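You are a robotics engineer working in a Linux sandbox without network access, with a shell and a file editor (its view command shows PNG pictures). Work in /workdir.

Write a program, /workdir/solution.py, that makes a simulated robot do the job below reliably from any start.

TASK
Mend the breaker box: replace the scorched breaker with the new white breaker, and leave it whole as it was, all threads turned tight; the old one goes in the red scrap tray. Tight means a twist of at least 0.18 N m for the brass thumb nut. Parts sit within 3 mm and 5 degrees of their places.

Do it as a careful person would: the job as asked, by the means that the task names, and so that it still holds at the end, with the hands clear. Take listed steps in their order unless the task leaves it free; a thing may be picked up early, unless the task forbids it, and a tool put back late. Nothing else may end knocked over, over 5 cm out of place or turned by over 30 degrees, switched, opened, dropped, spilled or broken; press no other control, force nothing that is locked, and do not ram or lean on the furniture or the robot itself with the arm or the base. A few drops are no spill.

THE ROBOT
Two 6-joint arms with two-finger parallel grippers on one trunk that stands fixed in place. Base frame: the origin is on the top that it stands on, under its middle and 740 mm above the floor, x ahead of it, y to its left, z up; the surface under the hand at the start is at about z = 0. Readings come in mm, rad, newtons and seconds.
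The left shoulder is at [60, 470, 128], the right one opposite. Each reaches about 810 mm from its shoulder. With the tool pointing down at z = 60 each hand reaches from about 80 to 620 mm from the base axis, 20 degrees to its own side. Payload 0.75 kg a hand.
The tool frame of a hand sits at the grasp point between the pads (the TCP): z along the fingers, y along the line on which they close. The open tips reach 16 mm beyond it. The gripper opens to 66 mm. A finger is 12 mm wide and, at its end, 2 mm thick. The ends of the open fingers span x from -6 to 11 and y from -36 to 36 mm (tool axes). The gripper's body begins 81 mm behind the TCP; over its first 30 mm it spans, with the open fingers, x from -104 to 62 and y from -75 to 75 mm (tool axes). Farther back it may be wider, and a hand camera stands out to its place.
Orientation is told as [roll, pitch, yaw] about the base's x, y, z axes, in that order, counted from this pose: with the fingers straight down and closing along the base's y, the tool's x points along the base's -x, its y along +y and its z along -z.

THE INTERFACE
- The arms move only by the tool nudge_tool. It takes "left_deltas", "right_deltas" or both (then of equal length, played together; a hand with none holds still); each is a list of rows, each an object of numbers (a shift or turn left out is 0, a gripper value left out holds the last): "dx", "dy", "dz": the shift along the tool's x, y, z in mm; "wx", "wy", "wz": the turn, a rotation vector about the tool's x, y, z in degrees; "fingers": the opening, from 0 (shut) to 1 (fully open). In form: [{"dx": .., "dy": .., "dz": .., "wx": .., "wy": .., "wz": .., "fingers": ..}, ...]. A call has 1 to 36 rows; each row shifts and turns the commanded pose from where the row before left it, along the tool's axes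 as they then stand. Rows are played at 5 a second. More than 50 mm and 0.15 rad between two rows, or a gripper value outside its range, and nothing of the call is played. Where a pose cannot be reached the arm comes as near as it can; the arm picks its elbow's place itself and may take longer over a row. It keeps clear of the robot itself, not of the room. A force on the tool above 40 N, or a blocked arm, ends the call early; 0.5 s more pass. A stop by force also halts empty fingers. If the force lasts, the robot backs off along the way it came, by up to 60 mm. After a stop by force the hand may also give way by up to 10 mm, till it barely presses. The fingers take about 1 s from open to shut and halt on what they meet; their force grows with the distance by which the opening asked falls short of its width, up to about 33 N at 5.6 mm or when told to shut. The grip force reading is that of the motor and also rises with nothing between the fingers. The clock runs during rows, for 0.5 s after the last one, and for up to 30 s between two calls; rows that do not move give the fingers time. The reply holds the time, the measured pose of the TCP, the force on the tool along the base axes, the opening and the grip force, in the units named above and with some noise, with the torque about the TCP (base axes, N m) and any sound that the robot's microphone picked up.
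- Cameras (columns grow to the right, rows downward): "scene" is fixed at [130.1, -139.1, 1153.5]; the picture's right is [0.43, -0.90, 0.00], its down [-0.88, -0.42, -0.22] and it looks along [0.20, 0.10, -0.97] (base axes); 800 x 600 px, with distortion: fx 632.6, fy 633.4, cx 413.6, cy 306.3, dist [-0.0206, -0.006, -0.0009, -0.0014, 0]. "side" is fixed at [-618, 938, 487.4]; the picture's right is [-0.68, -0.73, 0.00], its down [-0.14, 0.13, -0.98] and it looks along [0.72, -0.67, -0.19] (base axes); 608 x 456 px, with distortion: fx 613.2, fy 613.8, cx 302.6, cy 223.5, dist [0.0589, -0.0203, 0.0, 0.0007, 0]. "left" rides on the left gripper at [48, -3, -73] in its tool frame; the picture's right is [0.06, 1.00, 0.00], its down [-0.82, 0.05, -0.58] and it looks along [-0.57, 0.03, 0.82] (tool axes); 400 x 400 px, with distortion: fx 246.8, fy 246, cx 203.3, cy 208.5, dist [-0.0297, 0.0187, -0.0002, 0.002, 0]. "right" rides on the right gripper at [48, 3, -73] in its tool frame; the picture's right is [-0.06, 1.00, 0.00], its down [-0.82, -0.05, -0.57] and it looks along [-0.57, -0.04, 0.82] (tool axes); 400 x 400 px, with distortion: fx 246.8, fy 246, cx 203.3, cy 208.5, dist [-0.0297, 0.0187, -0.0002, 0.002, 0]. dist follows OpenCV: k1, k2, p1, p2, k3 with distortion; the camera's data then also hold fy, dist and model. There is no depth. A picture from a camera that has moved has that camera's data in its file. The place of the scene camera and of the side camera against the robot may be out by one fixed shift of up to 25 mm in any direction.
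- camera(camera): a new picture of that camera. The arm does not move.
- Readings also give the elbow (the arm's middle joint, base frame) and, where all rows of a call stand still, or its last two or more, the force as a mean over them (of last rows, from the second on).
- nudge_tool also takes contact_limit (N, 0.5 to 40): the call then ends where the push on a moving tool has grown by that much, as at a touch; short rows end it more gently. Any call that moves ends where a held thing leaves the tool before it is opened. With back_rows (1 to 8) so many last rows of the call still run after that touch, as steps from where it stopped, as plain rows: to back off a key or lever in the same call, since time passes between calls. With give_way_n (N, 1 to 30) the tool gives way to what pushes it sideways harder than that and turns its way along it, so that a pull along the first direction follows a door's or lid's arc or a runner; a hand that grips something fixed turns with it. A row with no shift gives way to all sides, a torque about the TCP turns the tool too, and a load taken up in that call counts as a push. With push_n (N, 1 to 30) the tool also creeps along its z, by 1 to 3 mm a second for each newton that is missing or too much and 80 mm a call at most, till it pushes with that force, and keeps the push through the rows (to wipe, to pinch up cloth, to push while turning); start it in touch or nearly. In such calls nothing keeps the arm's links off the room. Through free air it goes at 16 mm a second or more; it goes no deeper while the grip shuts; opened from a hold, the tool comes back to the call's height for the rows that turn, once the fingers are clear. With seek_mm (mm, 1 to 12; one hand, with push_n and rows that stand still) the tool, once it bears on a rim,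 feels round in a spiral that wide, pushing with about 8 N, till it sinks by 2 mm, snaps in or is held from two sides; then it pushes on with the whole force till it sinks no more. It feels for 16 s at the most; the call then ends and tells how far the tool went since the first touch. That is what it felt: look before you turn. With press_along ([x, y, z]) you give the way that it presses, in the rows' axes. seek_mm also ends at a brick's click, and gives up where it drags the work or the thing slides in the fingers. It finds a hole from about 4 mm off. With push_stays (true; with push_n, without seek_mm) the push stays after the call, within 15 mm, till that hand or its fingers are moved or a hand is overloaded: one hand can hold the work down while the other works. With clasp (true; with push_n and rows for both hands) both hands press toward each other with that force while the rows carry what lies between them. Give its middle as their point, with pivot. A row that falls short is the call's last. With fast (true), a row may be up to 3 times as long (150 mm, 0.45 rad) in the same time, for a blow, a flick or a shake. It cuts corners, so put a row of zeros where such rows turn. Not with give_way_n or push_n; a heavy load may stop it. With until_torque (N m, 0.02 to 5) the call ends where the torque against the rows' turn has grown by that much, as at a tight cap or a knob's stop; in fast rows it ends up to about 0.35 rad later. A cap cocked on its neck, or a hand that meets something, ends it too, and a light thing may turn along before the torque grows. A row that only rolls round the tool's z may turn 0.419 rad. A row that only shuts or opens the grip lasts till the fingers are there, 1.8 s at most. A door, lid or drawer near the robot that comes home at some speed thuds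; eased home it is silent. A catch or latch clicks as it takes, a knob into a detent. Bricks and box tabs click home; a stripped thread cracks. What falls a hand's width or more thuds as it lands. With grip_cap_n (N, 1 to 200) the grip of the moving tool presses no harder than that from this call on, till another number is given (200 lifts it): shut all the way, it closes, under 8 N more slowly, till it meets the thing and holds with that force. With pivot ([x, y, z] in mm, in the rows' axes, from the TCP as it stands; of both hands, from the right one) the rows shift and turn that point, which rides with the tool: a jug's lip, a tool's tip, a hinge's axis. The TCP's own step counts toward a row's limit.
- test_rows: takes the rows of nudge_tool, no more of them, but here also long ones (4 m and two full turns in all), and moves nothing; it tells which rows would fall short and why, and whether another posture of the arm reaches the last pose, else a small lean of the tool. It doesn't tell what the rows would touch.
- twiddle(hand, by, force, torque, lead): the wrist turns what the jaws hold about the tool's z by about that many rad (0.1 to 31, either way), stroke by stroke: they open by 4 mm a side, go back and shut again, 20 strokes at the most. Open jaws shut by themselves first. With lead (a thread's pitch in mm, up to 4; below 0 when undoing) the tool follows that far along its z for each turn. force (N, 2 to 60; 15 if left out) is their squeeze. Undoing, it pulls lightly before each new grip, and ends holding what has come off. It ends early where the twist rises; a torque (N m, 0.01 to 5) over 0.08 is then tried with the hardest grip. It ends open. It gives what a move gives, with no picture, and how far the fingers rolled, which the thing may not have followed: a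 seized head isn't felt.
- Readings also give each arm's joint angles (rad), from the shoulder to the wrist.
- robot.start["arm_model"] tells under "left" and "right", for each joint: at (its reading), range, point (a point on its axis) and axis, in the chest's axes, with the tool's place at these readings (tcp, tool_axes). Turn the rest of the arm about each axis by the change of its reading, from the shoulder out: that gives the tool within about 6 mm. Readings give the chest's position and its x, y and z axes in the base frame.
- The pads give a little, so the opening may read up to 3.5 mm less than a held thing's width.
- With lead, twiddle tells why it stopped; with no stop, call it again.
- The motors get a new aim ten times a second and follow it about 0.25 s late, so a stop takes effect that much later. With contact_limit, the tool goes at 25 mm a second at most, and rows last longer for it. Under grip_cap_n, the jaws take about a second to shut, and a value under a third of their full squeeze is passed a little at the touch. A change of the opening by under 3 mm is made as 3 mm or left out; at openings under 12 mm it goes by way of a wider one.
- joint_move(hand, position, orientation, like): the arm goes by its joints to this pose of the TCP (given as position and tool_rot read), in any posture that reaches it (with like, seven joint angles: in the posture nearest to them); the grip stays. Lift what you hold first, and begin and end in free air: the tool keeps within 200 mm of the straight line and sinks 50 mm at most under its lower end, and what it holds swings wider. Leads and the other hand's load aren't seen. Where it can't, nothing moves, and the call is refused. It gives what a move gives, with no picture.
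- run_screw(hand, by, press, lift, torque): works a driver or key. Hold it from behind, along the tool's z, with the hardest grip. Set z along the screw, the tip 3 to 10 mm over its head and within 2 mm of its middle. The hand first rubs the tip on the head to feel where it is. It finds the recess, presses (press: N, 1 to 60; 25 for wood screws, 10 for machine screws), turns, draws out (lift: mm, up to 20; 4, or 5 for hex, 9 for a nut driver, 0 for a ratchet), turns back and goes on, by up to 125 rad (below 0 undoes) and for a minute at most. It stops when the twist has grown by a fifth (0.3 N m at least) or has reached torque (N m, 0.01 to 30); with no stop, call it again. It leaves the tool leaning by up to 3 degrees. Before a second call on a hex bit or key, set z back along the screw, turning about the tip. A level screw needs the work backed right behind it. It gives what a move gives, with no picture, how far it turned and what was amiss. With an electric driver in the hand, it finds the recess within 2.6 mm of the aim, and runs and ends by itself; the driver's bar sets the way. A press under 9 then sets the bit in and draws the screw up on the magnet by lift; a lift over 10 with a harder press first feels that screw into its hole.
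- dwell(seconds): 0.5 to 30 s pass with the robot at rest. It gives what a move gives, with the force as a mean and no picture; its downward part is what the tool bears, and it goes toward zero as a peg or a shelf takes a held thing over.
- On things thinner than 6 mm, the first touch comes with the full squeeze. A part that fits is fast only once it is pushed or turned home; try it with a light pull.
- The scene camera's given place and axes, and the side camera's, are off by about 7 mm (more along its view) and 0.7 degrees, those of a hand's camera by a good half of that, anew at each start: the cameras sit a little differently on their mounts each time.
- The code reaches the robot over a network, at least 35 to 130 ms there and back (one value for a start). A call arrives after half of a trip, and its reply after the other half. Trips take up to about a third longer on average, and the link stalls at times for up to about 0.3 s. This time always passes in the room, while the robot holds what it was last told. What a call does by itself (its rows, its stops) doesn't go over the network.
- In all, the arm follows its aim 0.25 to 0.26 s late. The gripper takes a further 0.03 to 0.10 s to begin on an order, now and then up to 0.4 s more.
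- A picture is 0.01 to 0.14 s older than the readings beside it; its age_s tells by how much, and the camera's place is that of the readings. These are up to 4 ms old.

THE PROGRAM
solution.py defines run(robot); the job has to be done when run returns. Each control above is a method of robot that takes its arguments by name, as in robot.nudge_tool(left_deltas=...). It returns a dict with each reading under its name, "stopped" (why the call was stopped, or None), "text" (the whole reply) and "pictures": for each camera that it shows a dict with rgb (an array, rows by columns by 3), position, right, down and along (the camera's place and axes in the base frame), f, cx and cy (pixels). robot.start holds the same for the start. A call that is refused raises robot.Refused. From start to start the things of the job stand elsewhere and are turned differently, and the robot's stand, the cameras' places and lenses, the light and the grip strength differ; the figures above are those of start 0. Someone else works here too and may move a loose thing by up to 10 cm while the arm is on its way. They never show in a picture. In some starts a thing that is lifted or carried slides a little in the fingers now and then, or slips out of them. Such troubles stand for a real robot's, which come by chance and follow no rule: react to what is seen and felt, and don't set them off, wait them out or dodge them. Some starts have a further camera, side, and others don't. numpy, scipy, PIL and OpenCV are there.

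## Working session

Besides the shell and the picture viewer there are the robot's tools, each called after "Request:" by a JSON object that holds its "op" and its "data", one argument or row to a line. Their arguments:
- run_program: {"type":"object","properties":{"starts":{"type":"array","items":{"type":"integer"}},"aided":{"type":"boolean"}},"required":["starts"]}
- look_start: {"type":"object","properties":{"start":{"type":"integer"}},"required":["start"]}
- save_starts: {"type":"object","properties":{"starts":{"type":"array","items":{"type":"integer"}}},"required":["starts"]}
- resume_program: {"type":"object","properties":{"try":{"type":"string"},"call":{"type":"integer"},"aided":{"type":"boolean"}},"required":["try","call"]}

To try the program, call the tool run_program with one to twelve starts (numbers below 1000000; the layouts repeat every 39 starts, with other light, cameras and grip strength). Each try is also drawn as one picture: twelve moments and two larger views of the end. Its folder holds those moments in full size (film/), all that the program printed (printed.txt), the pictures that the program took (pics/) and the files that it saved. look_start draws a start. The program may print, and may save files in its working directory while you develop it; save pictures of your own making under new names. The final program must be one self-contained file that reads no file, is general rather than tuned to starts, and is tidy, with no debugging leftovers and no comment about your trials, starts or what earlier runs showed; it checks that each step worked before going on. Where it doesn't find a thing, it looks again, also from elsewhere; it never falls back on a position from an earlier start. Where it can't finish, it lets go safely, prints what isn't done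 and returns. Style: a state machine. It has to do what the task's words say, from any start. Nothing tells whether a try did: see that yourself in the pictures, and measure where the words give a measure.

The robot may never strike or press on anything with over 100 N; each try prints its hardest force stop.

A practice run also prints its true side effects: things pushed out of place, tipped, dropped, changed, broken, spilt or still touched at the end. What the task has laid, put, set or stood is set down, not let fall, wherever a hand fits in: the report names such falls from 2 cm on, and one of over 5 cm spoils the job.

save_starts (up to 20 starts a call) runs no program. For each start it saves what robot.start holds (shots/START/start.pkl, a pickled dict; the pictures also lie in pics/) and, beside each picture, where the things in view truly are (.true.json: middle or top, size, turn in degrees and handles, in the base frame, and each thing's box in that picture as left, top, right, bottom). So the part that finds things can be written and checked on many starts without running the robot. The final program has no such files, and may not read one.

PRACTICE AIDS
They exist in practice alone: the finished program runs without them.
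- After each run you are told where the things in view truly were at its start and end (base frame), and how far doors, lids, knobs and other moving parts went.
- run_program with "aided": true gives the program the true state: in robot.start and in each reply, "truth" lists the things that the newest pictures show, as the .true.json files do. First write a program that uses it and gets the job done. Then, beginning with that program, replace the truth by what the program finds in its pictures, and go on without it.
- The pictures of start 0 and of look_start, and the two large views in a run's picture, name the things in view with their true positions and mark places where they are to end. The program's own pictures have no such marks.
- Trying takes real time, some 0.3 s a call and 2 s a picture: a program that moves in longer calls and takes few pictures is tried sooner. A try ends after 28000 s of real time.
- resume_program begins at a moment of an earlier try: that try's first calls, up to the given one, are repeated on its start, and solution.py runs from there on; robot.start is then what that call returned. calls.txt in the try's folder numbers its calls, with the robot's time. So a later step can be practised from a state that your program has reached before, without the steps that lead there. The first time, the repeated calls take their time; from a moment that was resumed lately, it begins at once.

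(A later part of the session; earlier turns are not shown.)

```bash
cd /workdir; sed -n 300,540p dev/job.py
```

```text
        """A picture from the scene camera, with the hands out of the way."""
        self.rest()
        view = View(self.robot.camera(camera="scene")["pictures"]["scene"])
        view.camera = self.scene_fix @ view.camera
        return view

    def likely_places(self, thing):
        """Where a thing was last seen, where the scene camera shows its colour, and then all over the table."""
        bench = self.bench
        if thing.last_seen is not None:
            yield thing.last_seen
        view, relief = self.overview(), bench.relief(without=thing)
        for pixel in bench.patches(view, thing, bench.scene(thing))[:4]:
            yield bench.support(view, pixel, thing.size[2] / 2, relief)
        yield from lattice((200, 400), (-330, -110, 110, 330), (0,))

    def find(self, thing):
        """The pose of a thing whose place is not known."""
        for point in self.likely_places(thing):
            self.use(self.nearest_hand(point))
            for nearer in (0, 1):
                self.hand.travel(self.viewpoint(point, 125 + thing.size.max() / 2 + 30 * (1 - nearer)), rest=1)
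                found = self.bench.detect(self.look(wide=True), thing)
                if merit(found) < 0.4 + 0.1 * nearer:
                    break
                point = apply(found.pose, thing.middle)
            else:
                return found.pose
        raise Trouble("the %s was not found" % thing.name)

    def viewpoint(self, point, height):
        """A pose from which the hand at work sees a point of the table."""
        shoulder = self.hand.arm.shoulder
        heading = math.degrees(math.atan2(*(point - shoulder)[1::-1]))
        distance = np.clip(self.hand.distance(point) - 15, 330, 520)
        return flat(*shoulder[:2], 0, heading) @ hand_pose(distance, 0, height, 0)

    def spot(self, thing, view, needed=True):
        """Correct the place of a loose thing; it counts as lost if it is needed and not there."""
        others, reach = self.bench.scene(thing) + self.hand.carried, 25 if needed else 5
        if thing is self.bench.busbar:
            found = track_lean(view, thing.solid, thing.place, reach, others)
        else:
            tilt = 1 if thing.is_nut or thing is self.bench.tray else 4
            found = track(view, thing.solid, thing.place, spread((6, 6, 3), (tilt, tilt, 6)), reach, others,
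                          turns=[(0, 0, yaw) for yaw in (-8, 0, 8)], enough=0.7)
        if found.share > 0.45 and found.count > 22:
            thing.place = found.pose
        elif needed:
            thing.lose(thing.place)
            raise Trouble("the %s is not where it was" % thing.name)

    def check_tray(self):
        bench = self.bench
        self.use(self.nearest_hand(bench.tray.place[:3, 3]))
        self.hand.travel(self.viewpoint(bench.tray.place[:3, 3], 190), rest=1)
        view, bench.old.done = self.look(wide=True), False
        for thing in (bench.tray, bench.old):
            self.spot(thing, view)
            bench.note(thing, thing.place)

    def measure_nut(self, nut):
        """Correct how high a nut stands on its stud."""
        bench, view = self.bench, self.look(needed=True)
        found = track(view, NUT, bench.box @ nut.seat, spread((0.5, 0.5, 3), 0.3), 5, bench.scene(nut), enough=0.6)
        if found.share < 0.4:
            nut.lose(bench.pose_of(nut))
            raise Trouble("the %s is not on its stud" % nut.name)
        nut.seat = raised(nut.home, (inv(bench.box @ nut.home) @ found.pose)[2, 3])

    # ---- planning ----

    def nearest_hand(self, point):
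        return min(self.hands.values(), key=lambda hand: hand.distance(point))

    def own_hand(self, part):
        return self.nearest_hand((self.bench.box @ part.home)[:3, 3])

    def plan_grip(self, part):
        """The hand, the grip and the opening with which to take a part as it lies."""
        bench, place = self.bench, self.bench.pose_of(part)
        own, options = self.own_hand(part), []
        if part.seat is not None:
            grip = next(g for g in part.grips if g.lean == part.lean and abs(wrap(hand_yaw(g.pose) - part.yaw)) < 1)
            return own, grip, NUT_OPENING if part.is_nut else grip.width + 14
        close, wide = (bench.relief(margin, part) for margin in (2, 8))
        for grip, hand in itertools.product(part.grips, self.hands.values()):
            goal = place @ grip.pose
            if hand_tilt(goal) > 50 or abs(goal[2, 1]) > 0.4:
                continue
            cost = 0.3 * hand_tilt(goal) + 30 * (hand is not own)
            cost += abs(grip.lean - part.lean) if grip.fitting else 40 + tilt_of(part.best_lying(inv(grip.pose)))
            cost += 0.03 * abs(wrap(hand_yaw(goal) - math.degrees(math.atan2(*(goal[:3, 3] - hand.arm.shoulder)[1::-1]))))
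            for spare, relief, penalty in ((14, wide, 0), (14, close, 6), (7, close, 14)):
                points = hand_points(grip.width + spare)
                if min(relief.room(apply(backed(goal, back), points)) for back in (0, 15, 30, 45)) > 1:
                    options.append((cost + penalty, len(options), hand, grip, grip.width + spare))
                    break
        for _, _, hand, grip, opening in sorted(options):
            if hand.reaches(place @ grip.pose, most=6) and hand.reaches(backed(place @ grip.pose, 60), most=16):
                return hand, grip, opening
        part.lose(place)
        raise Trouble("the %s cannot be gripped as it lies" % part.name)

    def plan_spot(self, part):
        """The pose in which to set the load down: as upright as the grip allows, and clear of other things."""
        bench, hand = self.bench, self.hand
        lying, bare = part.best_lying(hand.grasp), bench.relief()
        to_tray = part is bench.old and not bench.tray.lost
        near = bench.relief(2 if part is bench.busbar else 8)
        yaw = yaw_of(hand.pose @ hand.grasp @ inv(lying))
        if to_tray:
            turns = (yaw - yaw_of(bench.tray.place) + change for change in sorted(range(-180, 180, 30), key=abs))
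            spots = (bench.tray.place @ flat(0, 0, TRAY_FLOOR, each) @ lying for each in turns)
        elif part is bench.busbar and tilt_of(lying) < 25:
            places = sorted(range(-350, 351, 10), key=lambda y: abs(y - part.parking[1]))
            spots = (bench.box @ pose((BOARD_FRONT - EDGE_GAP, y, 0)) @ turned(y=6) for y in places)
            spots = (spot for spot in spots if bare.is_level(apply(spot, part.shell - (14, 0, 0)), 10))
        else:
            spots = (flat(*point, yaw + change) @ lying for point, change in bench.free_spots(apply(bench.box, part.parking)))
            spots = (spot for spot in spots if bare.is_level(apply(spot, part.shell), 10))
        points = hand_points(hand.grip.width + 14)
        for spot in spots:
            goal = spot @ inv(hand.grasp)
            if ((to_tray or 270 < self.own_hand(part).distance(goal[:3, 3]) < 545)
                    and near.room(apply(goal, points)) > 0 and hand.reaches(goal) and hand.reaches(raised(goal, 60), 10)):
                return spot
        raise Trouble("there is no room for the %s" % part.name)

    # ---- handling ----

    def use(self, hand):
        if hand is not self.hand:
            self.rest()
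            self.hand = hand

    def rest(self):
        goal = hand_pose(310, math.copysign(440, self.hand.arm.shoulder[1]), 290, 0)
        if apart(self.hand.pose, goal)[0] > 40:
            self.hand.travel(goal, rest=1)

    def touch_down(self, spot):
        hand = self.hand
        for height in (18, 8):
            hand.settle(raised(spot, height) @ inv(hand.grasp), 1.5, 3.5, 1.5, hand.grasp[:3, 3])
        hand.push(2, rows=10)

    def let_go(self, part):
        """Open, draw back, and see that the part stays."""
        hand = self.hand
        if not hand.holds():
            raise Trouble("the %s has slipped out" % part.name)
        part.place = hand.pose @ hand.grasp
        hand.open(NUT_OPENING if part.is_nut else hand.grip.width + 14)
        hand.move(hand.reach(backed(hand.pose, 30), hand.angles)[0], step=6, rest=1)
        self.spot(part, self.look())
        self.bench.note(part, part.place)

    def over_home(self, height):
        """The pose of the hand that holds its load so high over its home."""
        return raised(self.bench.box @ self.hand.load.home, height) @ inv(self.hand.grasp)

    def load_height(self):
        return (inv(self.bench.box @ self.hand.load.home) @ self.hand.pose @ self.hand.grasp)[2, 3]

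    def sink(self):
        """Lower the load toward its home in short steps, keeping it in line; tells whether it got down."""
        hand, stalls = self.hand, 0
        floor = 10 if hand.load.is_nut else 4
        while stalls < 4 and not (stalls and hand.force[2] > 8) and self.load_height() > floor + 1:
            height = self.load_height()
            hand.adjust(self.over_home(max(height - 4, floor - 1) - 2 * stalls), spread((0.5, 0.5, 1.2), 0.5),
                        hand.grasp[:3, 3], free=False)
            stalls = stalls + 1 if self.load_height() > height - 0.8 else 0
        return self.load_height() < floor + 2.5

    def over_nut(self, nut, height, yaw=None):
        """The pose of the hand on the axis of a nut; its roll stays as it is unless a yaw is given."""
        yaw = hand_yaw(inv(self.bench.box) @ self.hand.pose) if yaw is None else yaw
        return self.bench.pose_of(nut) @ hand_pose(0, 0, height, yaw)

    def go_to_nut(self, nut):
        self.use(self.own_hand(nut))
        hand = self.hand
        hand.travel(self.over_nut(nut, 80, nut.yaw), rest=1)
        hand.open(NUT_OPENING)
        self.look(wide=True, needed=True)
        hand.move(self.over_nut(nut, 46, nut.yaw), step=15)
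        self.measure_nut(nut)
        hand.settle(self.over_nut(nut, 42), 0.8, 4)
        hand.move(self.over_nut(nut, 22.5), step=5)

    def release_nut(self, nut):
        """Open, roll to where the camera faces the breakers, and measure the nut."""
        hand = self.hand
        hand.open(NUT_OPENING)
        facing = wrap(hand.wrist + hand_yaw(inv(self.bench.box) @ hand.pose) - nut.yaw)
        hand.call(hand.roll_rows(facing - hand.wrist))
        self.measure_nut(nut)

    def leave_nut(self, nut):
        hand = self.hand
        hand.open(NUT_OPENING)
        hand.move(backed(hand.pose, 24), step=6)
        hand.move(self.over_nut(nut, 46, nut.yaw), rest=1)
        self.measure_nut(nut)

    def grip_nut(self, nut, wrist, force, offset=pose()):
        """Roll the open hand round the nut to an angle of the wrist, and grip."""
        hand = self.hand
        if apart(hand.pose, self.over_nut(nut, 21.5))[0] > 9:
            raise Trouble("the hand has come off the %s" % nut.name)
        hand.call([hand.fingers_row(NUT_OPENING)] + hand.roll_rows(wrist - hand.wrist))
        hand.settle(self.over_nut(nut, 21.5) @ offset, 1.0, 1.5, 1.2)
        hand.shut(force)
        if abs(hand.width - 24.5) > 3:
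            raise Trouble("the grip on the %s is not right" % nut.name)

    def stroke(self, nut, degrees, force):
        """Grip a nut and turn it clockwise."""
        self.grip_nut(nut, -degrees / 2, force)
        self.hand.call(self.hand.roll_rows(degrees))
        nut.seat = raised(nut.home, np.clip(nut.height - degrees / 360, 0, THREAD_LENGTH))

    def turn_until(self, twist, steps, readings):
        """Turn the held nut by these steps, till the mean of the last readings reaches a twist; tells whether it did."""
        hand, felt = self.hand, [0.0] * readings
        for step in steps:
            hand.call(hand.roll_rows(step) + [STILL] * 2)
            felt.append(hand.twist)
            if np.mean(felt[-readings:]) > twist:
                return True
        return False


def run(robot):
    job = Job(robot)
    state = job.choose
    while state is not None:
        state = job.step(state)
```

```bash
cd /workdir; cat dev/xl.py dev/dv.py dev/lg.py dev/tr.sh dev/sh.sh dev/sub.py; ls runs | tail -20; ls runs/021_start8
```

```text
# dev: experiment layer (logging, checkpoints)
import pickle,builtins,base64,time,traceback
_dbg=open('dbg.txt','w')
def dbg(*a,**k): builtins.print(*a,file=_dbg,flush=True)
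def print(*a):
    dbg('##',*a)
    if not str(a[0]).startswith('Trouble'): builtins.print(*[str(x)[:300] for x in a],'[troubles %d]'%JOB.troubles)
np.set_printoptions(precision=1,suppress=True,linewidth=200)
def tw(T): v=to_twist(T); return np.r_[v[:3],np.degrees(v[3:])]
def extra(rep): return {k:v for k,v in rep.items() if v is not None and not k.startswith(('left_','right_','chest','right joints','left joints','text','pictures','truth','hardest','stops so','time_s'))}
class Rec:
    def __init__(s, robot): s._r=robot; s.start=robot.start; s.Refused=robot.Refused; s.log=[dict(name='start',kw={},rep=robot.start)]; s.base=0
    def __getattr__(s, n):
        f=getattr(s._r,n)
        def g(**kw):
            rep=f(**kw); s.log.append(dict(name=n,kw=kw,rep=rep))
            e=extra(rep) if n!='camera' else None
            if e: dbg('   !',s.n,str(e)[:200])
            return rep
        return g
    @property
    def n(s): return s.base+len(s.log)-1
JOB=None
def things(j): return [*j.bench.parts,j.bench.tray,j.bench.case]
def sname(solid):
    if JOB is None: return '?'
    return next((t.name for t in things(JOB) if t.solid is solid),'box')
TRUE={'cover':'grey breaker cover','busbar':'orange busbar','scorched breaker':'scorched breaker','new breaker':'new white breaker','left thumb nut':'brass thumb nut','right thumb nut':'brass thumb nut','scrap tray':'red scrap tray'}
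def truth(name):
    for l in JOB.robot.log[::-1][:12]:
        t=[x for x in l['rep'].get('truth',[]) if x['name']==TRUE.get(name)]
        if t: return [(x['centre'],x['yaw'],x['tilt']) for x in t]
ATTR=('place','seat','last_seen','astray','done','loosened','misses')
def snapshot(j):
    th={t.name:{k:getattr(t,k) for k in ATTR if hasattr(t,k)} for t in things(j)}
    hs={s:{**{k:v for k,v in H.__dict__.items() if k not in('robot','arm','reply')},'load':H.load and H.load.name,'grip':H.grip and tuple(H.grip)} for s,H in j.hands.items()}
    d={k:v for k,v in j.__dict__.items() if k not in('robot','hands','bench','hand','part')}
    return pickle.dumps((th,hs,d,j.hand.side,j.part and j.part.name))
def restore(j,blob):
    th,hs,d,side,part=pickle.loads(blob); by={t.name:t for t in things(j)}
    for n,a in th.items(): by[n].__dict__.update(a)
    for s,H in j.hands.items():
        H.__dict__.update(hs[s]); H.load=by.get(H.load); H.grip=H.grip and Grip(*H.grip); H.reply=j.robot.start
    j.__dict__.update(d); j.hand=j.hands[side]; j.part=by.get(part)
_track=track
def track(view,solid,T,doubt,reach,others=(),pivot=None,*a,**k):
    t0=time.process_time(); f=_track(view,solid,T,doubt,reach,others,pivot,*a,**k); P=T if pivot is None else pivot
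    if f.count or sname(solid)!='box': dbg('   %d %s %.2f %d'%(JOB.robot.n,sname(solid),f.share,f.count),tw(inv(P)@f.pose@inv(T)@P),'%.1fs'%(time.process_time()-t0))
    return f
_detect=Bench.detect
def _d(self,view,thing,*a):
    t0=time.process_time(); f=_detect(self,view,thing,*a)
    dbg('   %d detect %s %.2f %d'%(JOB.robot.n,thing.name,f.share,f.count),None if f.pose is None else (apply(f.pose,thing.middle),round(yaw_of(f.pose)),round(tilt_of(f.pose))),truth(thing.name) or '','%.1fs'%(time.process_time()-t0)); return f
Bench.detect=_d
_hl=Hand.look
def _l(self):
    v=_hl(self); self.robot.log[-1]['snap']=snapshot(JOB); return v
Hand.look=_l
_settle=Hand.settle
def _s(self,goal,*a,**k):
    n=self.robot.n; _settle(self,goal,*a,**k)
    if self.robot.n-n>5: dbg('   settle',self.robot.n-n,self.miss(goal,a[3] if len(a)>3 else (0,0,0))*[1,1,1,57.3,57.3,57.3])
Hand.settle=_s
_pd=Hand.push
def _p(self,force,*a,**k):
    z=self.pose[:3,3]; _pd(self,force,*a,**k); dbg('   push',force,k or '','d',self.pose[:3,3]-z,'F',self.force,'at',tw(inv(JOB.bench.box@self.load.home)@self.pose@self.grasp))
Hand.push=_p
_sink=Job.sink
def _k(self):
    n=self.robot.n; o=lambda:tw(inv(self.bench.box@self.hand.load.home)@self.hand.pose@self.hand.grasp); a=o(); ok=_sink(self); dbg('   sink',ok,self.robot.n-n,a,o(),self.hand.force); return ok
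Job.sink=_k
_pg=Job.plan_grip
def _g(self,part):
    t0=time.process_time(); h,g,o=_pg(self,part); dbg('   grip',h.side,'lean',g.lean,g.fitting,'open',o,'tilt %.0f yaw %.0f'%(hand_tilt(self.bench.pose_of(part)@g.pose),hand_yaw(self.bench.pose_of(part)@g.pose)),'%.1fs'%(time.process_time()-t0)); return h,g,o
Job.plan_grip=_g
_ps=Job.plan_spot
def _q(self,part):
    t0=time.process_time(); T=_ps(self,part); dbg('   spot',T[:3,3],'tilt %.0f hand %.0f'%(tilt_of(T),hand_tilt(T@inv(self.hand.grasp))),'%.1fs'%(time.process_time()-t0)); return T
Job.plan_spot=_q
_st=Job.stroke
def _t(self,nut,*a,**k):
    _st(self,nut,*a,**k); dbg('   stroke',a,'wrist %.0f h %.1f tq %.2f w %.1f'%(self.hand.wrist,nut.height,self.hand.twist,self.hand.width))
Job.stroke=_t
_tu=Job.turn_until
def _u(self,*a):
    n=len(self.robot.log); h=self.part.height; ok=_tu(self,*a); dbg('   turn h %.1f'%h,ok,' '.join('%d'%round(100*l['rep'][self.hand.side+'_wrist_torque'][2]) for l in self.robot.log[n:])); return ok
Job.turn_until=_u
_tl=track_lean
def track_lean(view,solid,T,*a):
    t0=time.process_time(); f=_tl(view,solid,T,*a); dbg('   %d busbar %.2f %d'%(JOB.robot.n,f.share,f.count),tw(inv(T)@f.pose),'tilt %.0f'%tilt_of(f.pose),'%.1fs'%(time.process_time()-t0)); return f
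def run(robot):
    global JOB
    robot=Rec(robot); state='choose'
    if RESUME:
        state,robot.base,blob,model=pickle.loads(base64.b64decode(RESUME)); state=THEN or state; robot.start={**model,**robot.start}
    job=JOB=Job(robot); model={k:v for k,v in robot.start.items() if k not in('pictures','truth','text')}
    if RESUME: restore(job,blob)
    marks=[]; state=getattr(job,state)
    try:
        while state:
            nm=state.__name__
            if nm!='choose':
                marks.append((nm+':'+(job.part.name.split()[0] if job.part else ''),robot.n,snapshot(job),model)); dbg('==',marks[-1][0],robot.n,'t',job.hand.reply['time_s'],'shift',job.hand.shift,np.degrees(turn_vector(job.hand.tilt)))
            if nm==STOP: break
            state=job.step(state)
            if nm not in('choose','take') and job.part and truth(job.part.name): dbg('   true',truth(job.part.name))
    except Exception as e:
        print('EXC',[(f.name,f.lineno) for f in traceback.extract_tb(e.__traceback__)][-5:],repr(e))
    finally:
        dbg('cpu',time.process_time()); marks.append(('end',robot.n,snapshot(job),model)); pickle.dump(marks,open('marks.pkl','wb')); pickle.dump(robot.log,open('log.pkl','wb'))
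STOP=None
# dev helpers
import sys,pickle,os,glob,time
for _f in ('head','geom','vis','hand','parts','job'): exec(open(f'/workdir/dev/{_f}.py').read())
np.set_printoptions(precision=1,suppress=True,linewidth=200)
def tw(T): v=to_twist(T); return np.r_[v[:3],np.degrees(v[3:])]
def rd(rep,side): return pose(rep[side+'_position'],Rotation.from_euler('xyz',rep[side+'_tool_rot']).as_matrix()@TOOL_DOWN)
def shots(path):
    log=pickle.load(open(path,'rb')); last=log[0]['rep']; out=[]
    for i,l in enumerate(log[1:],1):
        if l['name']=='camera':
            side=l['kw']['camera']
            out.append(dict(i=i,side=side,tag=l.get('tag'),pic=l['rep']['pictures'][side],rep=last,truth=l['rep'].get('truth')))
        elif 'left_position' in l['rep']: last=l['rep']
    return out
def handview(s,mount,T=None):
    T=rd(s['rep'],s['side']) if T is None else T; v=View(s['pic'],T@mount); w=s['rep'][s['side']+'_grip_width']
    v.free[v.shadow([apply(T,(FINGER_HULL+(0,w/2,0))*(1,k,1)) for k in(-1,1)])]=0; return v
def draw(view,items,sc=2,rot=True,txt='',others=()):
    im=(255*(view.smooth[...,::-1]/255.)**.7).astype(np.uint8); im=cv2.resize(im,None,fx=sc,fy=sc,interpolation=cv2.INTER_CUBIC)
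    for k,(solid,T) in enumerate(items):
        if T is None: continue
        o=Outline(view,solid,T,[x for j,x in enumerate(items) if j!=k and x[1] is not None]+list(others))
        if len(o.points)==0: continue
        px,n,off,w=o.edges(view,T,2); ok=((np.abs(off)<.9)&(w>.1)).any(1)
        for u,g in zip(px,ok): cv2.circle(im,tuple(int(round(((v+.5)*sc-.5)*16)) for v in u),16 if sc>1.3 else 10,(0,255,0) if g else (255,0,255),-1,cv2.LINE_AA,4)
    if rot and im.shape[0]==im.shape[1]: im=cv2.rotate(im,cv2.ROTATE_180)
    cv2.putText(im,txt,(4,16),0,.5,(0,255,255),1); return im
def mont(ims,cols,out='/workdir/tmp/a.png'):
    h=max(i.shape[0] for i in ims); w=max(i.shape[1] for i in ims)
    ims=[cv2.copyMakeBorder(i,0,h-i.shape[0],0,w-i.shape[1],0) for i in ims]
    while len(ims)%cols: ims.append(np.zeros_like(ims[0]))
    cv2.imwrite(out,np.vstack([np.hstack(ims[i:i+cols]) for i in range(0,len(ims),cols)]))
ATTR=('place','seat','last_seen','astray','done','loosened','misses')
def things(j): return [*j.bench.parts,j.bench.tray,j.bench.case]
class _R: pass
_logs={}
def logof(run):
    if run not in _logs: _logs[run]=(pickle.load(open('/workdir/runs/%s/log.pkl'%run,'rb')),pickle.load(open('/workdir/runs/%s/marks.pkl'%run,'rb')))
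    return _logs[run]
def revive(run,key):
    """job at a mark (name or name#k) or at the picture of call number key; gives job, view"""
    log,marks=logof(run); r=_R(); r.start={**marks[0][3],**log[0]['rep']}; j=Job(r); base=marks[0][1]
    if isinstance(key,str): nm,_,k=key.partition('#'); blob=[m for m in marks if m[0]==nm][int(k or 0)][2]
    else: blob=log[key-base]['snap']
    th,hs,d,side,part=pickle.loads(blob); by={t.name:t for t in things(j)}
    for n,a in th.items(): by[n].__dict__.update(a)
    for s,H in j.hands.items(): H.__dict__.update(hs[s]); H.load=by.get(H.load); H.grip=H.grip and Grip(*H.grip)
    j.__dict__.update(d); j.hand=j.hands[side]; j.part=by.get(part)
    if isinstance(key,str): return j,None
    r.camera=lambda camera: log[key-base]['rep']; return j,j.hand.look()
def overlay(run,key,sc=1.5,fix=True):
    j,v=revive(run,key)
    if fix:
        try: v=j.look(wide=True)
        except Trouble: pass
    return draw(v,j.bench.scene()[1:]+j.hand.carried,sc,txt='%s %d'%(run,key))
def raw(run,key,sc=1.5):
    log,marks=logof(run); p=list(log[key-marks[0][1]]['rep']['pictures'].values())[0]
    return draw(View(p),[],sc,txt='%s %d'%(run,key))
import pickle,sys,numpy as np
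np.set_printoptions(precision=1,suppress=True,linewidth=220)
log=pickle.load(open('/workdir/runs/%s/log.pkl'%sys.argv[1],'rb'))
for i in range(int(sys.argv[2]),min(int(sys.argv[3]),len(log))):
    l=log[i]; r=l['rep']
    if l['name']=='camera': print(i,'cam',l['kw']['camera']); continue
    if l['name']!='nudge_tool': print(i,l['name'],l['kw']); continue
    s='left' if 'left_deltas' in l['kw'] else 'right'; d=l['kw'][s+'_deltas']
    print(i,s[0],len(d),np.array([sum(x.get(k,0) for x in d) for k in('dx','dy','dz','wx','wy','wz')]),[round(x['fingers']*66) for x in d if 'fingers' in x] or '',{k:v for k,v in l['kw'].items() if 'deltas' not in k} or '','->',r[s+'_position'],np.degrees(r[s+'_tool_rot']),'F',r[s+'_contact_force'],'tz',r[s+'_wrist_torque'][2],'w',r[s+'_grip_width'],r['time_s'],r['stopped'] or '',
      {k:v for k,v in r.items() if not k.startswith(("left joints","right joints","left_","right_",'chest','text','pictures','truth','stop','time','hardest'))} or '')
#!/bin/bash
# troubles of a run
for d in /workdir/runs/$1_*; do echo "$(basename $d): $(awk '/^==/{s=$2" "$3} /^## /{sub(/^## (Trouble: )?/,""); printf "[%s] %s ", s, $0}' $d/dbg.txt | sed 's/the //g' | cut -c1-${2:-600})"; done
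#!/bin/bash
# show dbg between call numbers:  sh.sh run from to
awk -v a=$2 -v b=$3 '/^==/{n=$3} n>=a && n<=b' /workdir/runs/$1/dbg.txt | sed -E 's/ shift .*//; s/ [0-9.]+s$//; s/ +/ /g; s/\[ /[/g' | cut -c1-${4:-170}
def sub(p,pairs):
    p='/workdir/dev/'+p; s=open(p).read()
    for a,b in pairs:
        assert s.count(a)==1,(p,a[:60],s.count(a)); s=s.replace(a,b)
    open(p,'w').write(s)
def redef(p,name,new,indent='    '):
    """replace the whole def of that name"""
    import re
    p='/workdir/dev/'+p; s=open(p).read()
    m=re.search(r'^%sdef %s\(.*?(?=^(?:%s(?:def |@|# ----)|\S))'%(indent,name,indent),s,re.S|re.M) if indent else re.search(r'^def %s\(.*?(?=^\S|\Z)(?<=\n)'%name,s[:],re.S|re.M)
    assert m,name
    old=m.group(0); tail=old[len(old.rstrip('\n')):]
    s=s[:m.start()]+(new.strip('\n')+tail if new else '')+s[m.end():]; open(p,'w').write(s)
018_start7
019_start0
019_start1
019_start3
019_start4
019_start5
019_start7
020_start1
021_start10
021_start11
021_start12
021_start13
021_start14
021_start15
021_start16
021_start33
021_start35
021_start38
021_start8
021_start9
calls.txt
dbg.txt
film
film.png
log.pkl
marks.pkl
pics
printed.txt
solution.py
```

```bash
cd /workdir; dev/tr.sh 021 500; grep -n "pop\|snap" runs/021_start{10,11,15,33,38}/dbg.txt | sed 's/runs.021_//; s/dbg.txt//' | cut -c1-140
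```

```text
021_start10: [scrap:scorched 263] right hand does not get to its goal. [insert:new 307] right hand was stopped: stopped in row 7 (right hand): held thing left tool; commanded pose is now measured one. [take:left 687] left thumb nut is not where it was. [report: 872] The breaker box is mended. 
021_start11: [lift:cover 188] right hand was stopped: stopped in row 7 (right hand): held thing left tool; commanded pose is now measured one. [search:cover 192] cover was not found. [search:cover 225] cover was not found. [search:cover 259] cover was not found. [search:cover 293] cover was not found. [search:cover 327] cover was not found. [search:cover 363] cover was not found. [search:cover 397] cover was not found. [insert:busbar 610] busbar does not go into its place. [insert:cover 707] cover does not g
021_start12: [scrap:scorched 250] scorched breaker is not where it was. [insert:busbar 347] right hand does not get to its goal. [insert:busbar 364] right hand does not get to its goal. [insert:busbar 372] right hand does not get to its goal. [insert:busbar 381] right hand does not get to its goal. [insert:busbar 417] right hand was stopped: stopped in row 1 (right hand): force on tool passed its limit at 40 N (readings are from after stop); commanded pose is now measured one. [insert:busbar 435] right hand 
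021_start13: [press_home:busbar 366] busbar is not where it was. [search:busbar 374] busbar was not found. [search:busbar 399] busbar was not found. [search:busbar 429] busbar was not found. [search:busbar 457] busbar was not found. [search:busbar 485] busbar was not found. [search:busbar 513] busbar was not found. [search:busbar 541] busbar was not found. [search:busbar 569] busbar was not found. [search:busbar 597] busbar was not found. [search:busbar 625] busbar was not found. [search:busbar 653] busbar w
021_start14: [press_home:busbar 401] busbar is not where it was. [search:busbar 409] busbar was not found. [search:busbar 434] busbar was not found. [search:busbar 460] busbar was not found. [search:busbar 488] busbar was not found. [search:busbar 516] busbar was not found. [search:busbar 544] busbar was not found. [search:busbar 572] busbar was not found. [search:busbar 600] busbar was not found. [search:busbar 628] busbar was not found. [search:busbar 656] busbar was not found. [search:busbar 684] busbar w
021_start15: [press_home:right 480] right thumb nut is not home. [take:right 488] right thumb nut is not where it was. [report: 836] The breaker box is mended. 
021_start16: [press_home:busbar 387] busbar is not where it was. [search:busbar 395] busbar was not found. [search:busbar 420] busbar was not found. [search:busbar 446] busbar was not found. [search:busbar 476] busbar was not found. [search:busbar 506] busbar was not found. [search:busbar 536] busbar was not found. [search:busbar 564] busbar was not found. [search:busbar 594] busbar was not found. [search:busbar 624] busbar was not found. [search:busbar 654] busbar was not found. [search:busbar 684] busbar w
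021_start33: [press_home:new 339] new breaker is not home. [press_home:right 601] right thumb nut is not home. [take:right 608] right thumb nut is not where it was. [report: 958] The breaker box is mended. 
021_start35: [report: 863] The breaker box is mended. 
021_start38: [take:busbar 265] busbar is not where it was. [park:busbar 442] busbar is not where it was. [take:busbar 475] busbar cannot be gripped as it lies. [take:busbar 487] busbar is not where it was. [take:busbar 509] busbar is not where it was. [take:busbar 525] busbar is not where it was. [take:busbar 543] busbar is not where it was. [take:busbar 559] busbar is not where it was. [insert:busbar 621] busbar does not go into its place. [insert:busbar 648] busbar does not go into its place. [press_home:b
021_start8: [press_home:busbar 352] busbar is not where it was. [search:busbar 360] busbar was not found. [search:busbar 385] busbar was not found. [search:busbar 413] busbar was not found. [search:busbar 441] busbar was not found. [search:busbar 469] busbar was not found. [search:busbar 497] busbar was not found. [search:busbar 523] busbar was not found. [search:busbar 549] busbar was not found. [search:busbar 575] busbar was not found. [search:busbar 601] busbar was not found. [search:busbar 627] busbar w
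021_start9: [press_home:busbar 357] busbar is not where it was. [search:busbar 367] busbar was not found. [search:busbar 392] busbar was not found. [search:busbar 418] busbar was not found. [search:busbar 444] busbar was not found. [search:busbar 470] busbar was not found. [search:busbar 496] busbar was not found. [search:busbar 522] busbar was not found. [search:busbar 548] busbar was not found. [search:busbar 574] busbar was not found. [search:busbar 600] busbar was not found. [search:busbar 626] busbar w
start10/:107:   ! 228 {'heard': 'pop'}
start10/:129:   ! 261 {'heard': 'pop'}
start10/:201:   ! 369 {'heard': 'snap'}
start10/:235:   ! 420 {'heard': 'snap'}
start10/:239:   ! 423 {'heard': 'pop'}
start11/:332:   ! 494 {'heard': 'pop'}
start11/:353:   ! 524 {'heard': 'pop'}
start11/:397:   ! 594 {'heard': 'snap'}
start11/:406:   ! 599 {'heard': 'pop'}
start11/:453:   ! 686 {'heard': 'snap'}
start11/:457:   ! 689 {'heard': 'pop'}
start11/:463:   ! 691 {'heard': 'snap'}
start15/:105:   ! 217 {'heard': 'pop'}
start15/:126:   ! 243 {'heard': 'pop'}
start15/:165:   ! 317 {'heard': 'pop'}
start15/:166:   ! 318 {'heard': 'snap'}
start15/:170:   ! 322 {'heard': 'snap'}
start15/:206:   ! 377 {'heard': 'snap'}
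start33/:107:   ! 237 {'heard': 'pop'}
start33/:128:   ! 262 {'heard': 'pop'}
start33/:173:   ! 340 {'heard': 'pop'}
start33/:180:   ! 344 {'heard': 'snap'}
start33/:212:   ! 428 {'heard': 'snap'}
start33/:248:   ! 487 {'heard': 'snap, pop'}
start33/:252:   ! 489 {'stopped': 'stopped in row 1 (right hand): the force on the tool passed its limit at 40 N (the readings are from afte
start38/:108:   ! 248 {'heard': 'pop'}
start38/:145:   ! 299 {'heard': 'pop'}
start38/:185:   ! 409 {'heard': 'pop'}
start38/:186:   ! 411 {'heard': 'snap'}
start38/:190:   ! 417 {'heard': 'snap'}
start38/:432:   ! 721 {'heard': 'snap'}
start38/:439:   ! 725 {'heard': 'pop'}
start38/:440:   ! 726 {'heard': 'snap'}
```

```bash
cd /workdir; for a in "10 415 428" "33 334 348" "33 483 493" "35 400 412"; do set -- $a; echo "== $a"; python3 dev/lg.py 021_start$1 $2 $3 | cut -c1-260; done; dev/sh.sh 021_start33 320 345;  dev/sh.sh 021_start15 465 492
```

```text
== 10 415 428
415 r 1 [-0.4  0.7 -0.  -0.2 -0.1  0. ]   -> [354.7, -45.1, 103.8] [ 0.7 -9.7  1.8] F [7.9, 12.2, -0.3] tz -0.03 w 38.8 609.2  
416 r 1 [ 2.9 -1.  16.2  1.5  1.  -0.2]   -> [355.1, -44.7, 103.2] [ 0.7 -9.7  1.8] F [0.9, 0.4, 3.4] tz -0.04 w 38.8 609.9  
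417 r 1 [ 2.1 -1.3  2.3  0.3  0.4 -0.4]   -> [354.7, -44.9, 100.2] [ 0.4 -9.5  2. ] F [-0.4, 0.2, 1.6] tz 0.05 w 38.8 610.7  
418 r 1 [ 1.  -0.3  6.   0.6  0.4 -0.1]   -> [353.7, -45.0, 95.0] [ 0.1 -9.3  2.3] F [1.1, 2.3, 5.0] tz -0.1 w 38.8 611.5  
419 r 1 [-2.5  1.1  2.2 -0.1 -0.7  0.7]   -> [354.2, -44.4, 92.1] [ 0.1 -9.3  1.8] F [1.4, 2.7, 2.7] tz -0.04 w 38.8 612.3  
420 r 8 [0. 0. 0. 0. 0. 0.]  {'push_n': 23, 'press_along': [0.11808000473576473, -0.025524714647246403, 0.99267598007798]} -> [354.1, -43.8, 88.5] [  0.7 -10.    1.9] F [-4.9, -6.4, 25.6] tz -0.12 w 39.1 614.5  {'heard': 'snap'}
421 cam right
422 r 2 [0. 0. 0. 0. 0. 0.] [53]  -> [354.1, -43.8, 88.5] [  0.6 -10.1   1.9] F [1.9, 3.1, 0.3] tz -0.02 w 53.0 617.2  
423 r 7 [ -0.7   2.1 -42.4  -1.2  -0.5  -0.3]   -> [350.2, -47.1, 94.7] [-0.7 -9.1  1.9] F [0.8, 0.4, -5.9] tz 0.04 w 53.0 619.2  {'heard': 'pop'}
424 cam right
425 r 15 [323.4  96.5 -38.   -8.7   9.1 -89.2]   -> [51.0, -186.0, 117.7] [ 2.3 -0.8 91.2] F [-0.1, 8.0, 0.8] tz 0.03 w 53.0 623.5  
426 r 2 [0. 0. 0. 0. 0. 0.] [23]  -> [50.3, -186.9, 117.4] [ 2.3 -0.7 91.4] F [0.9, 5.2, -0.1] tz -0.01 w 23.1 624.9  
427 r 1 [-1.4  0.6 18.9  4.5  3.2  0.2]   -> [47.0, -186.1, 102.8] [-1.8  1.7 91.5] F [0.2, -1.1, 2.8] tz 0.0 w 23.1 625.7  
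== 33 334 348
334 r 1 [-0.1  0.   1.  -0.   0.1 -0. ]   -> [320.2, -94.4, 91.4] [  1.3  -1.5 -85.3] F [1.5, 0.7, 2.0] tz 0.11 w 44.6 494.1  
335 r 1 [-0.1 -0.   1.5 -0.1  0.1 -0. ]   -> [320.2, -94.4, 91.0] [  1.3  -1.5 -85.3] F [0.7, 1.2, 3.0] tz 0.05 w 44.6 494.9  
336 r 1 [-0.1 -0.1  2.2 -0.1  0.1  0. ]   -> [320.2, -94.5, 87.5] [  1.6  -1.4 -85.7] F [3.8, 2.3, 5.2] tz 0.02 w 44.6 495.7  
337 r 1 [ 2.   0.5 -1.8 -0.2  0.3 -0.1]   -> [320.2, -94.5, 87.5] [  1.6  -1.3 -85.7] F [-0.5, -2.8, 0.6] tz 0.13 w 44.6 496.5  
338 r 1 [-1.7 -1.   3.4  0.1 -0.2  0. ]   -> [320.2, -94.3, 87.5] [  1.7  -1.1 -85.6] F [4.8, 5.2, 7.7] tz 0.07 w 44.6 497.3  
339 r 1 [-0.6 -0.7  8.1  0.6 -0.8 -0. ]   -> [320.2, -94.3, 87.4] [  1.7  -1.1 -85.6] F [-2.8, -5.4, 12.4] tz 0.04 w 44.6 498.1  
340 r 8 [0. 0. 0. 0. 0. 0.]  {'push_n': 23, 'press_along': [0.0024406941257100207, 0.0038568850629054964, 0.9999895836706479]} -> [322.0, -93.8, 86.3] [  2.1  -0.6 -85.2] F [0.1, -1.6, 23.4] tz 0.13 w 44.6 500.3  {'heard': 'pop'}
341 cam right
342 r 8 [0. 0. 0. 0. 0. 0.]  {'push_n': 29.900000000000002, 'press_along': [-0.004692000629302166, -0.004349532775532539, 0.9999795331379184]} -> [324.2, -92.9, 84.1] [  2.6   0.  -85.4] F [-2.4, -6.0, 31.9] tz 0.13 w 45.0 502.9  
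343 cam right
344 r 2 [0. 0. 0. 0. 0. 0.] [58]  -> [327.7, -92.9, 84.2] [  3.    0.4 -85.3] F [-0.8, -5.1, 27.8] tz 0.1 w 58.0 504.5  {'heard': 'snap'}
345 r 7 [  2.5   2.5 -37.7  -0.8   1.2  -0.5]   -> [318.6, -93.2, 90.1] [  1.7  -1.5 -85.3] F [-2.3, -3.3, -4.3] tz 0.05 w 58.0 506.5  
346 cam right
347 r 4 [ 0.9 -5.1 14.1  0.6 -1.1  0.2]   -> [316.4, -90.8, 85.1] [  1.6  -1.5 -85.3] F [-0.2, -1.6, 2.0] tz 0.03 w 58.0 508.9  
== 33 483 493
483 r 1 [ 3.4 -1.7 -0.   0.5  1.   0.8]   -> [353.1, -93.3, 100.3] [ 0.  -8.2  5. ] F [2.7, 4.1, -3.7] tz 0.05 w 38.8 642.9  
484 r 1 [-2.3  2.6 -0.  -0.8 -0.7 -0.7]   -> [353.8, -92.2, 100.6] [ 0.3 -8.4  5.3] F [1.2, 3.2, -2.1] tz -0.01 w 38.8 643.7  
485 r 1 [ 2.2 -0.5 14.1  1.2  1.1 -0.2]   -> [353.6, -91.5, 95.8] [ 0.  -8.   5.8] F [-2.5, -3.9, 0.7] tz -0.02 w 38.8 644.5  
486 r 1 [-0.4 -1.1  5.2  0.7  0.1  0.4]   -> [353.2, -91.3, 91.3] [-0.4 -7.8  5.4] F [-2.9, -1.8, 1.7] tz -0.07 w 38.8 645.3  
487 r 8 [0. 0. 0. 0. 0. 0.]  {'push_n': 23, 'press_along': [0.09202857521767864, -0.01525941201983271, 0.9956394385962284]} -> [352.8, -91.1, 87.4] [-0.1 -8.4  5.8] F [-8.3, -8.2, 25.4] tz -0.09 w 38.8 647.5  {'heard': 'snap, pop'}
488 cam right
489 r 2 [0. 0. 0. 0. 0. 0.] [53]  -> [353.4, -87.2, 86.0] [ 0.5 -8.7  5.6] F [1.4, 2.8, 4.5] tz -0.03 w 48.7 649.0 stopped in row 1 (right hand): the force on the tool passed its limit at 40 N (the readings are from after the stop); the commanded pose is now t
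490 r 7 [ -0.2   1.3 -40.8  -1.   -0.4  -0.3]   -> [346.6, -90.8, 113.9] [ 0.  -7.9  6.2] F [0.0, 2.0, -5.1] tz 0.03 w 42.2 651.0  
491 cam right
492 r 14 [288.6 150.  -26.9  -9.3   8.6 -88.9]   -> [44.0, -187.1, 131.4] [ 3.3 -1.8 94.9] F [0.1, 7.7, 1.2] tz 0.05 w 42.2 655.4  
== 35 400 412
400 r 1 [ 1.1  1.1 -0.  -0.3  0.3  0.1]   -> [350.9, -39.2, 104.4] [  1.6 -10.1   1.1] F [5.7, 8.2, -0.9] tz -0.02 w 38.9 616.7  
401 cam right
402 r 1 [-0. -0. -0. -0. -0. -0.]   -> [350.4, -38.8, 104.8] [ 1.8 -9.9  1.1] F [4.8, 6.0, -2.1] tz 0.02 w 38.9 618.6  
403 r 1 [-1.2 -0.7 -0.   0.2 -0.3 -0.1]   -> [350.6, -38.8, 105.3] [  1.8 -10.    1.3] F [3.4, 6.7, -2.2] tz -0.03 w 38.9 619.4  
404 r 1 [ 2.9 -1.  15.6  1.5  0.9  0.2]   -> [351.4, -39.3, 100.6] [ 1.1 -9.9  0.9] F [-5.8, -10.2, -1.8] tz 0.04 w 38.9 620.1  
405 r 1 [ -1.8   1.2 -16.1  -1.7  -0.6  -0.2]   -> [350.6, -38.9, 102.8] [ 1.2 -9.9  1.3] F [4.4, 6.6, -3.2] tz -0.03 w 38.9 621.1  
406 r 1 [-1.2 -0.8  2.1  0.1 -0.5  0.5]   -> [352.2, -38.3, 104.1] [  1.8 -10.6   0.6] F [9.1, 14.2, 0.2] tz -0.04 w 38.9 621.8  
407 r 1 [ 1.7  0.2  3.4 -0.2  0.2 -0.3]   -> [351.5, -37.6, 103.7] [  1.9 -10.4   0.9] F [7.2, 10.5, -0.5] tz 0.0 w 38.9 622.6  
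408 r 1 [-0.7 -0.6  1.9  0.1 -0.4 -0.2]   -> [351.6, -37.2, 101.4] [  2.1 -10.5   1.1] F [7.5, 11.8, 0.0] tz -0.05 w 38.9 623.4  
409 r 1 [-1.3  1.8 -2.3 -0.4 -0.2  0.1]   -> [351.6, -37.3, 101.6] [  2.1 -10.6   1.1] F [1.5, 2.8, -2.3] tz 0.02 w 38.9 624.1  
410 r 1 [ 1.4 -2.   3.1  0.4  0.1  0.4]   -> [351.4, -38.0, 100.1] [  2.1 -10.6   0.8] F [6.6, 12.8, 0.5] tz -0.01 w 38.9 624.9  
411 r 1 [ 0. -0. -0.  0.  0.  0.]   -> [350.9, -38.9, 97.9] [  2.  -10.6   0.7] F [7.9, 13.3, 0.1] tz -0.04 w 38.9 625.7  
== press_home:new 339 t 498.1
 ! 340 {'heard': 'pop'}
 push 23 d [1.8 0.5 -1.1] F [0.1 -1.6 23.4] at [5.6 1.2 4. 0.8 -0.3 0.1]
 341 new breaker 0.77 132 [0. 0.4 -0.9 1.6 -1.3 -0.5]
 341 box 0.80 442 [-0.8 0.3 0. 0.1 0.2 -0.5]
 push 29.900000000000002 d [2.2 0.9 -2.2] F [-2.4 -6. 31.9] at [6.7 1.9 2.7 -0.1 0.8 -0.1]
 343 new breaker 0.80 134 [-0.1 0.7 -1.1 2.9 -0.7 -0.4]
 343 box 0.75 409 [1. -0.1 -0. 0.1 -0.3 0.1]
 ! 344 {'heard': 'snap'}
 346 box 0.72 453 [-0.2 0. -0.1 0. 0.2 -0. ]
 346 new breaker 0.78 152 [-4.2 -0.6 -3.1 0.2 -3.8 -0.7]
## Trouble: the new breaker is not home.
 true [([317.0, -95.0, 58.0], -91.0, 0)]
== press_home:right 480 t 644.5
 push 2 d [0.2 -0.5 -3.1] F [-2.8 -3. 6.8] at [0.2 0.7 4.8 -0.4 0.5 0.1]
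 482 left thumb nut 0.64 30 [1.2 -0.1 2. 0.1 -16.4 -0.1]
 482 box 0.71 297 [0.3 -0.2 -0. 0. -0.1 -0.1]
 485 box 0.82 366 [-0.1 -0.1 0.3 -0.1 -0. 0.1]
 485 left thumb nut 0.69 41 [-0. -0.3 -0.3 -0. -0. -0. ]
## Trouble: the right thumb nut is not home.
 true [([312.0, 104.0, 20.0], -11.0, 0), ([318.0, -126.0, 87.0], 1.0, 0)]
== recover:right 485 t 650.2
 true [([312.0, 104.0, 20.0], -11.0, 0), ([318.0, -126.0, 87.0], 1.0, 0)]
== take:right 488 t 655.1
 grip right lean 0 True open 38.5 tilt 16 yaw 90
 492 box 0.82 261 [1.4 0.1 -0.9 -0.1 0.4 0.6]
 492 left thumb nut 0.34 27 [-0.1 1.8 0.3 -0.2 -0.1 0. ]
## Trouble: the right thumb nut is not where it was.
== recover:right 492 t 663.5
 true [([312.0, 104.0, 20.0], -11.0, 0), ([318.0, -126.0, 87.0], 1.0, 0)]
```

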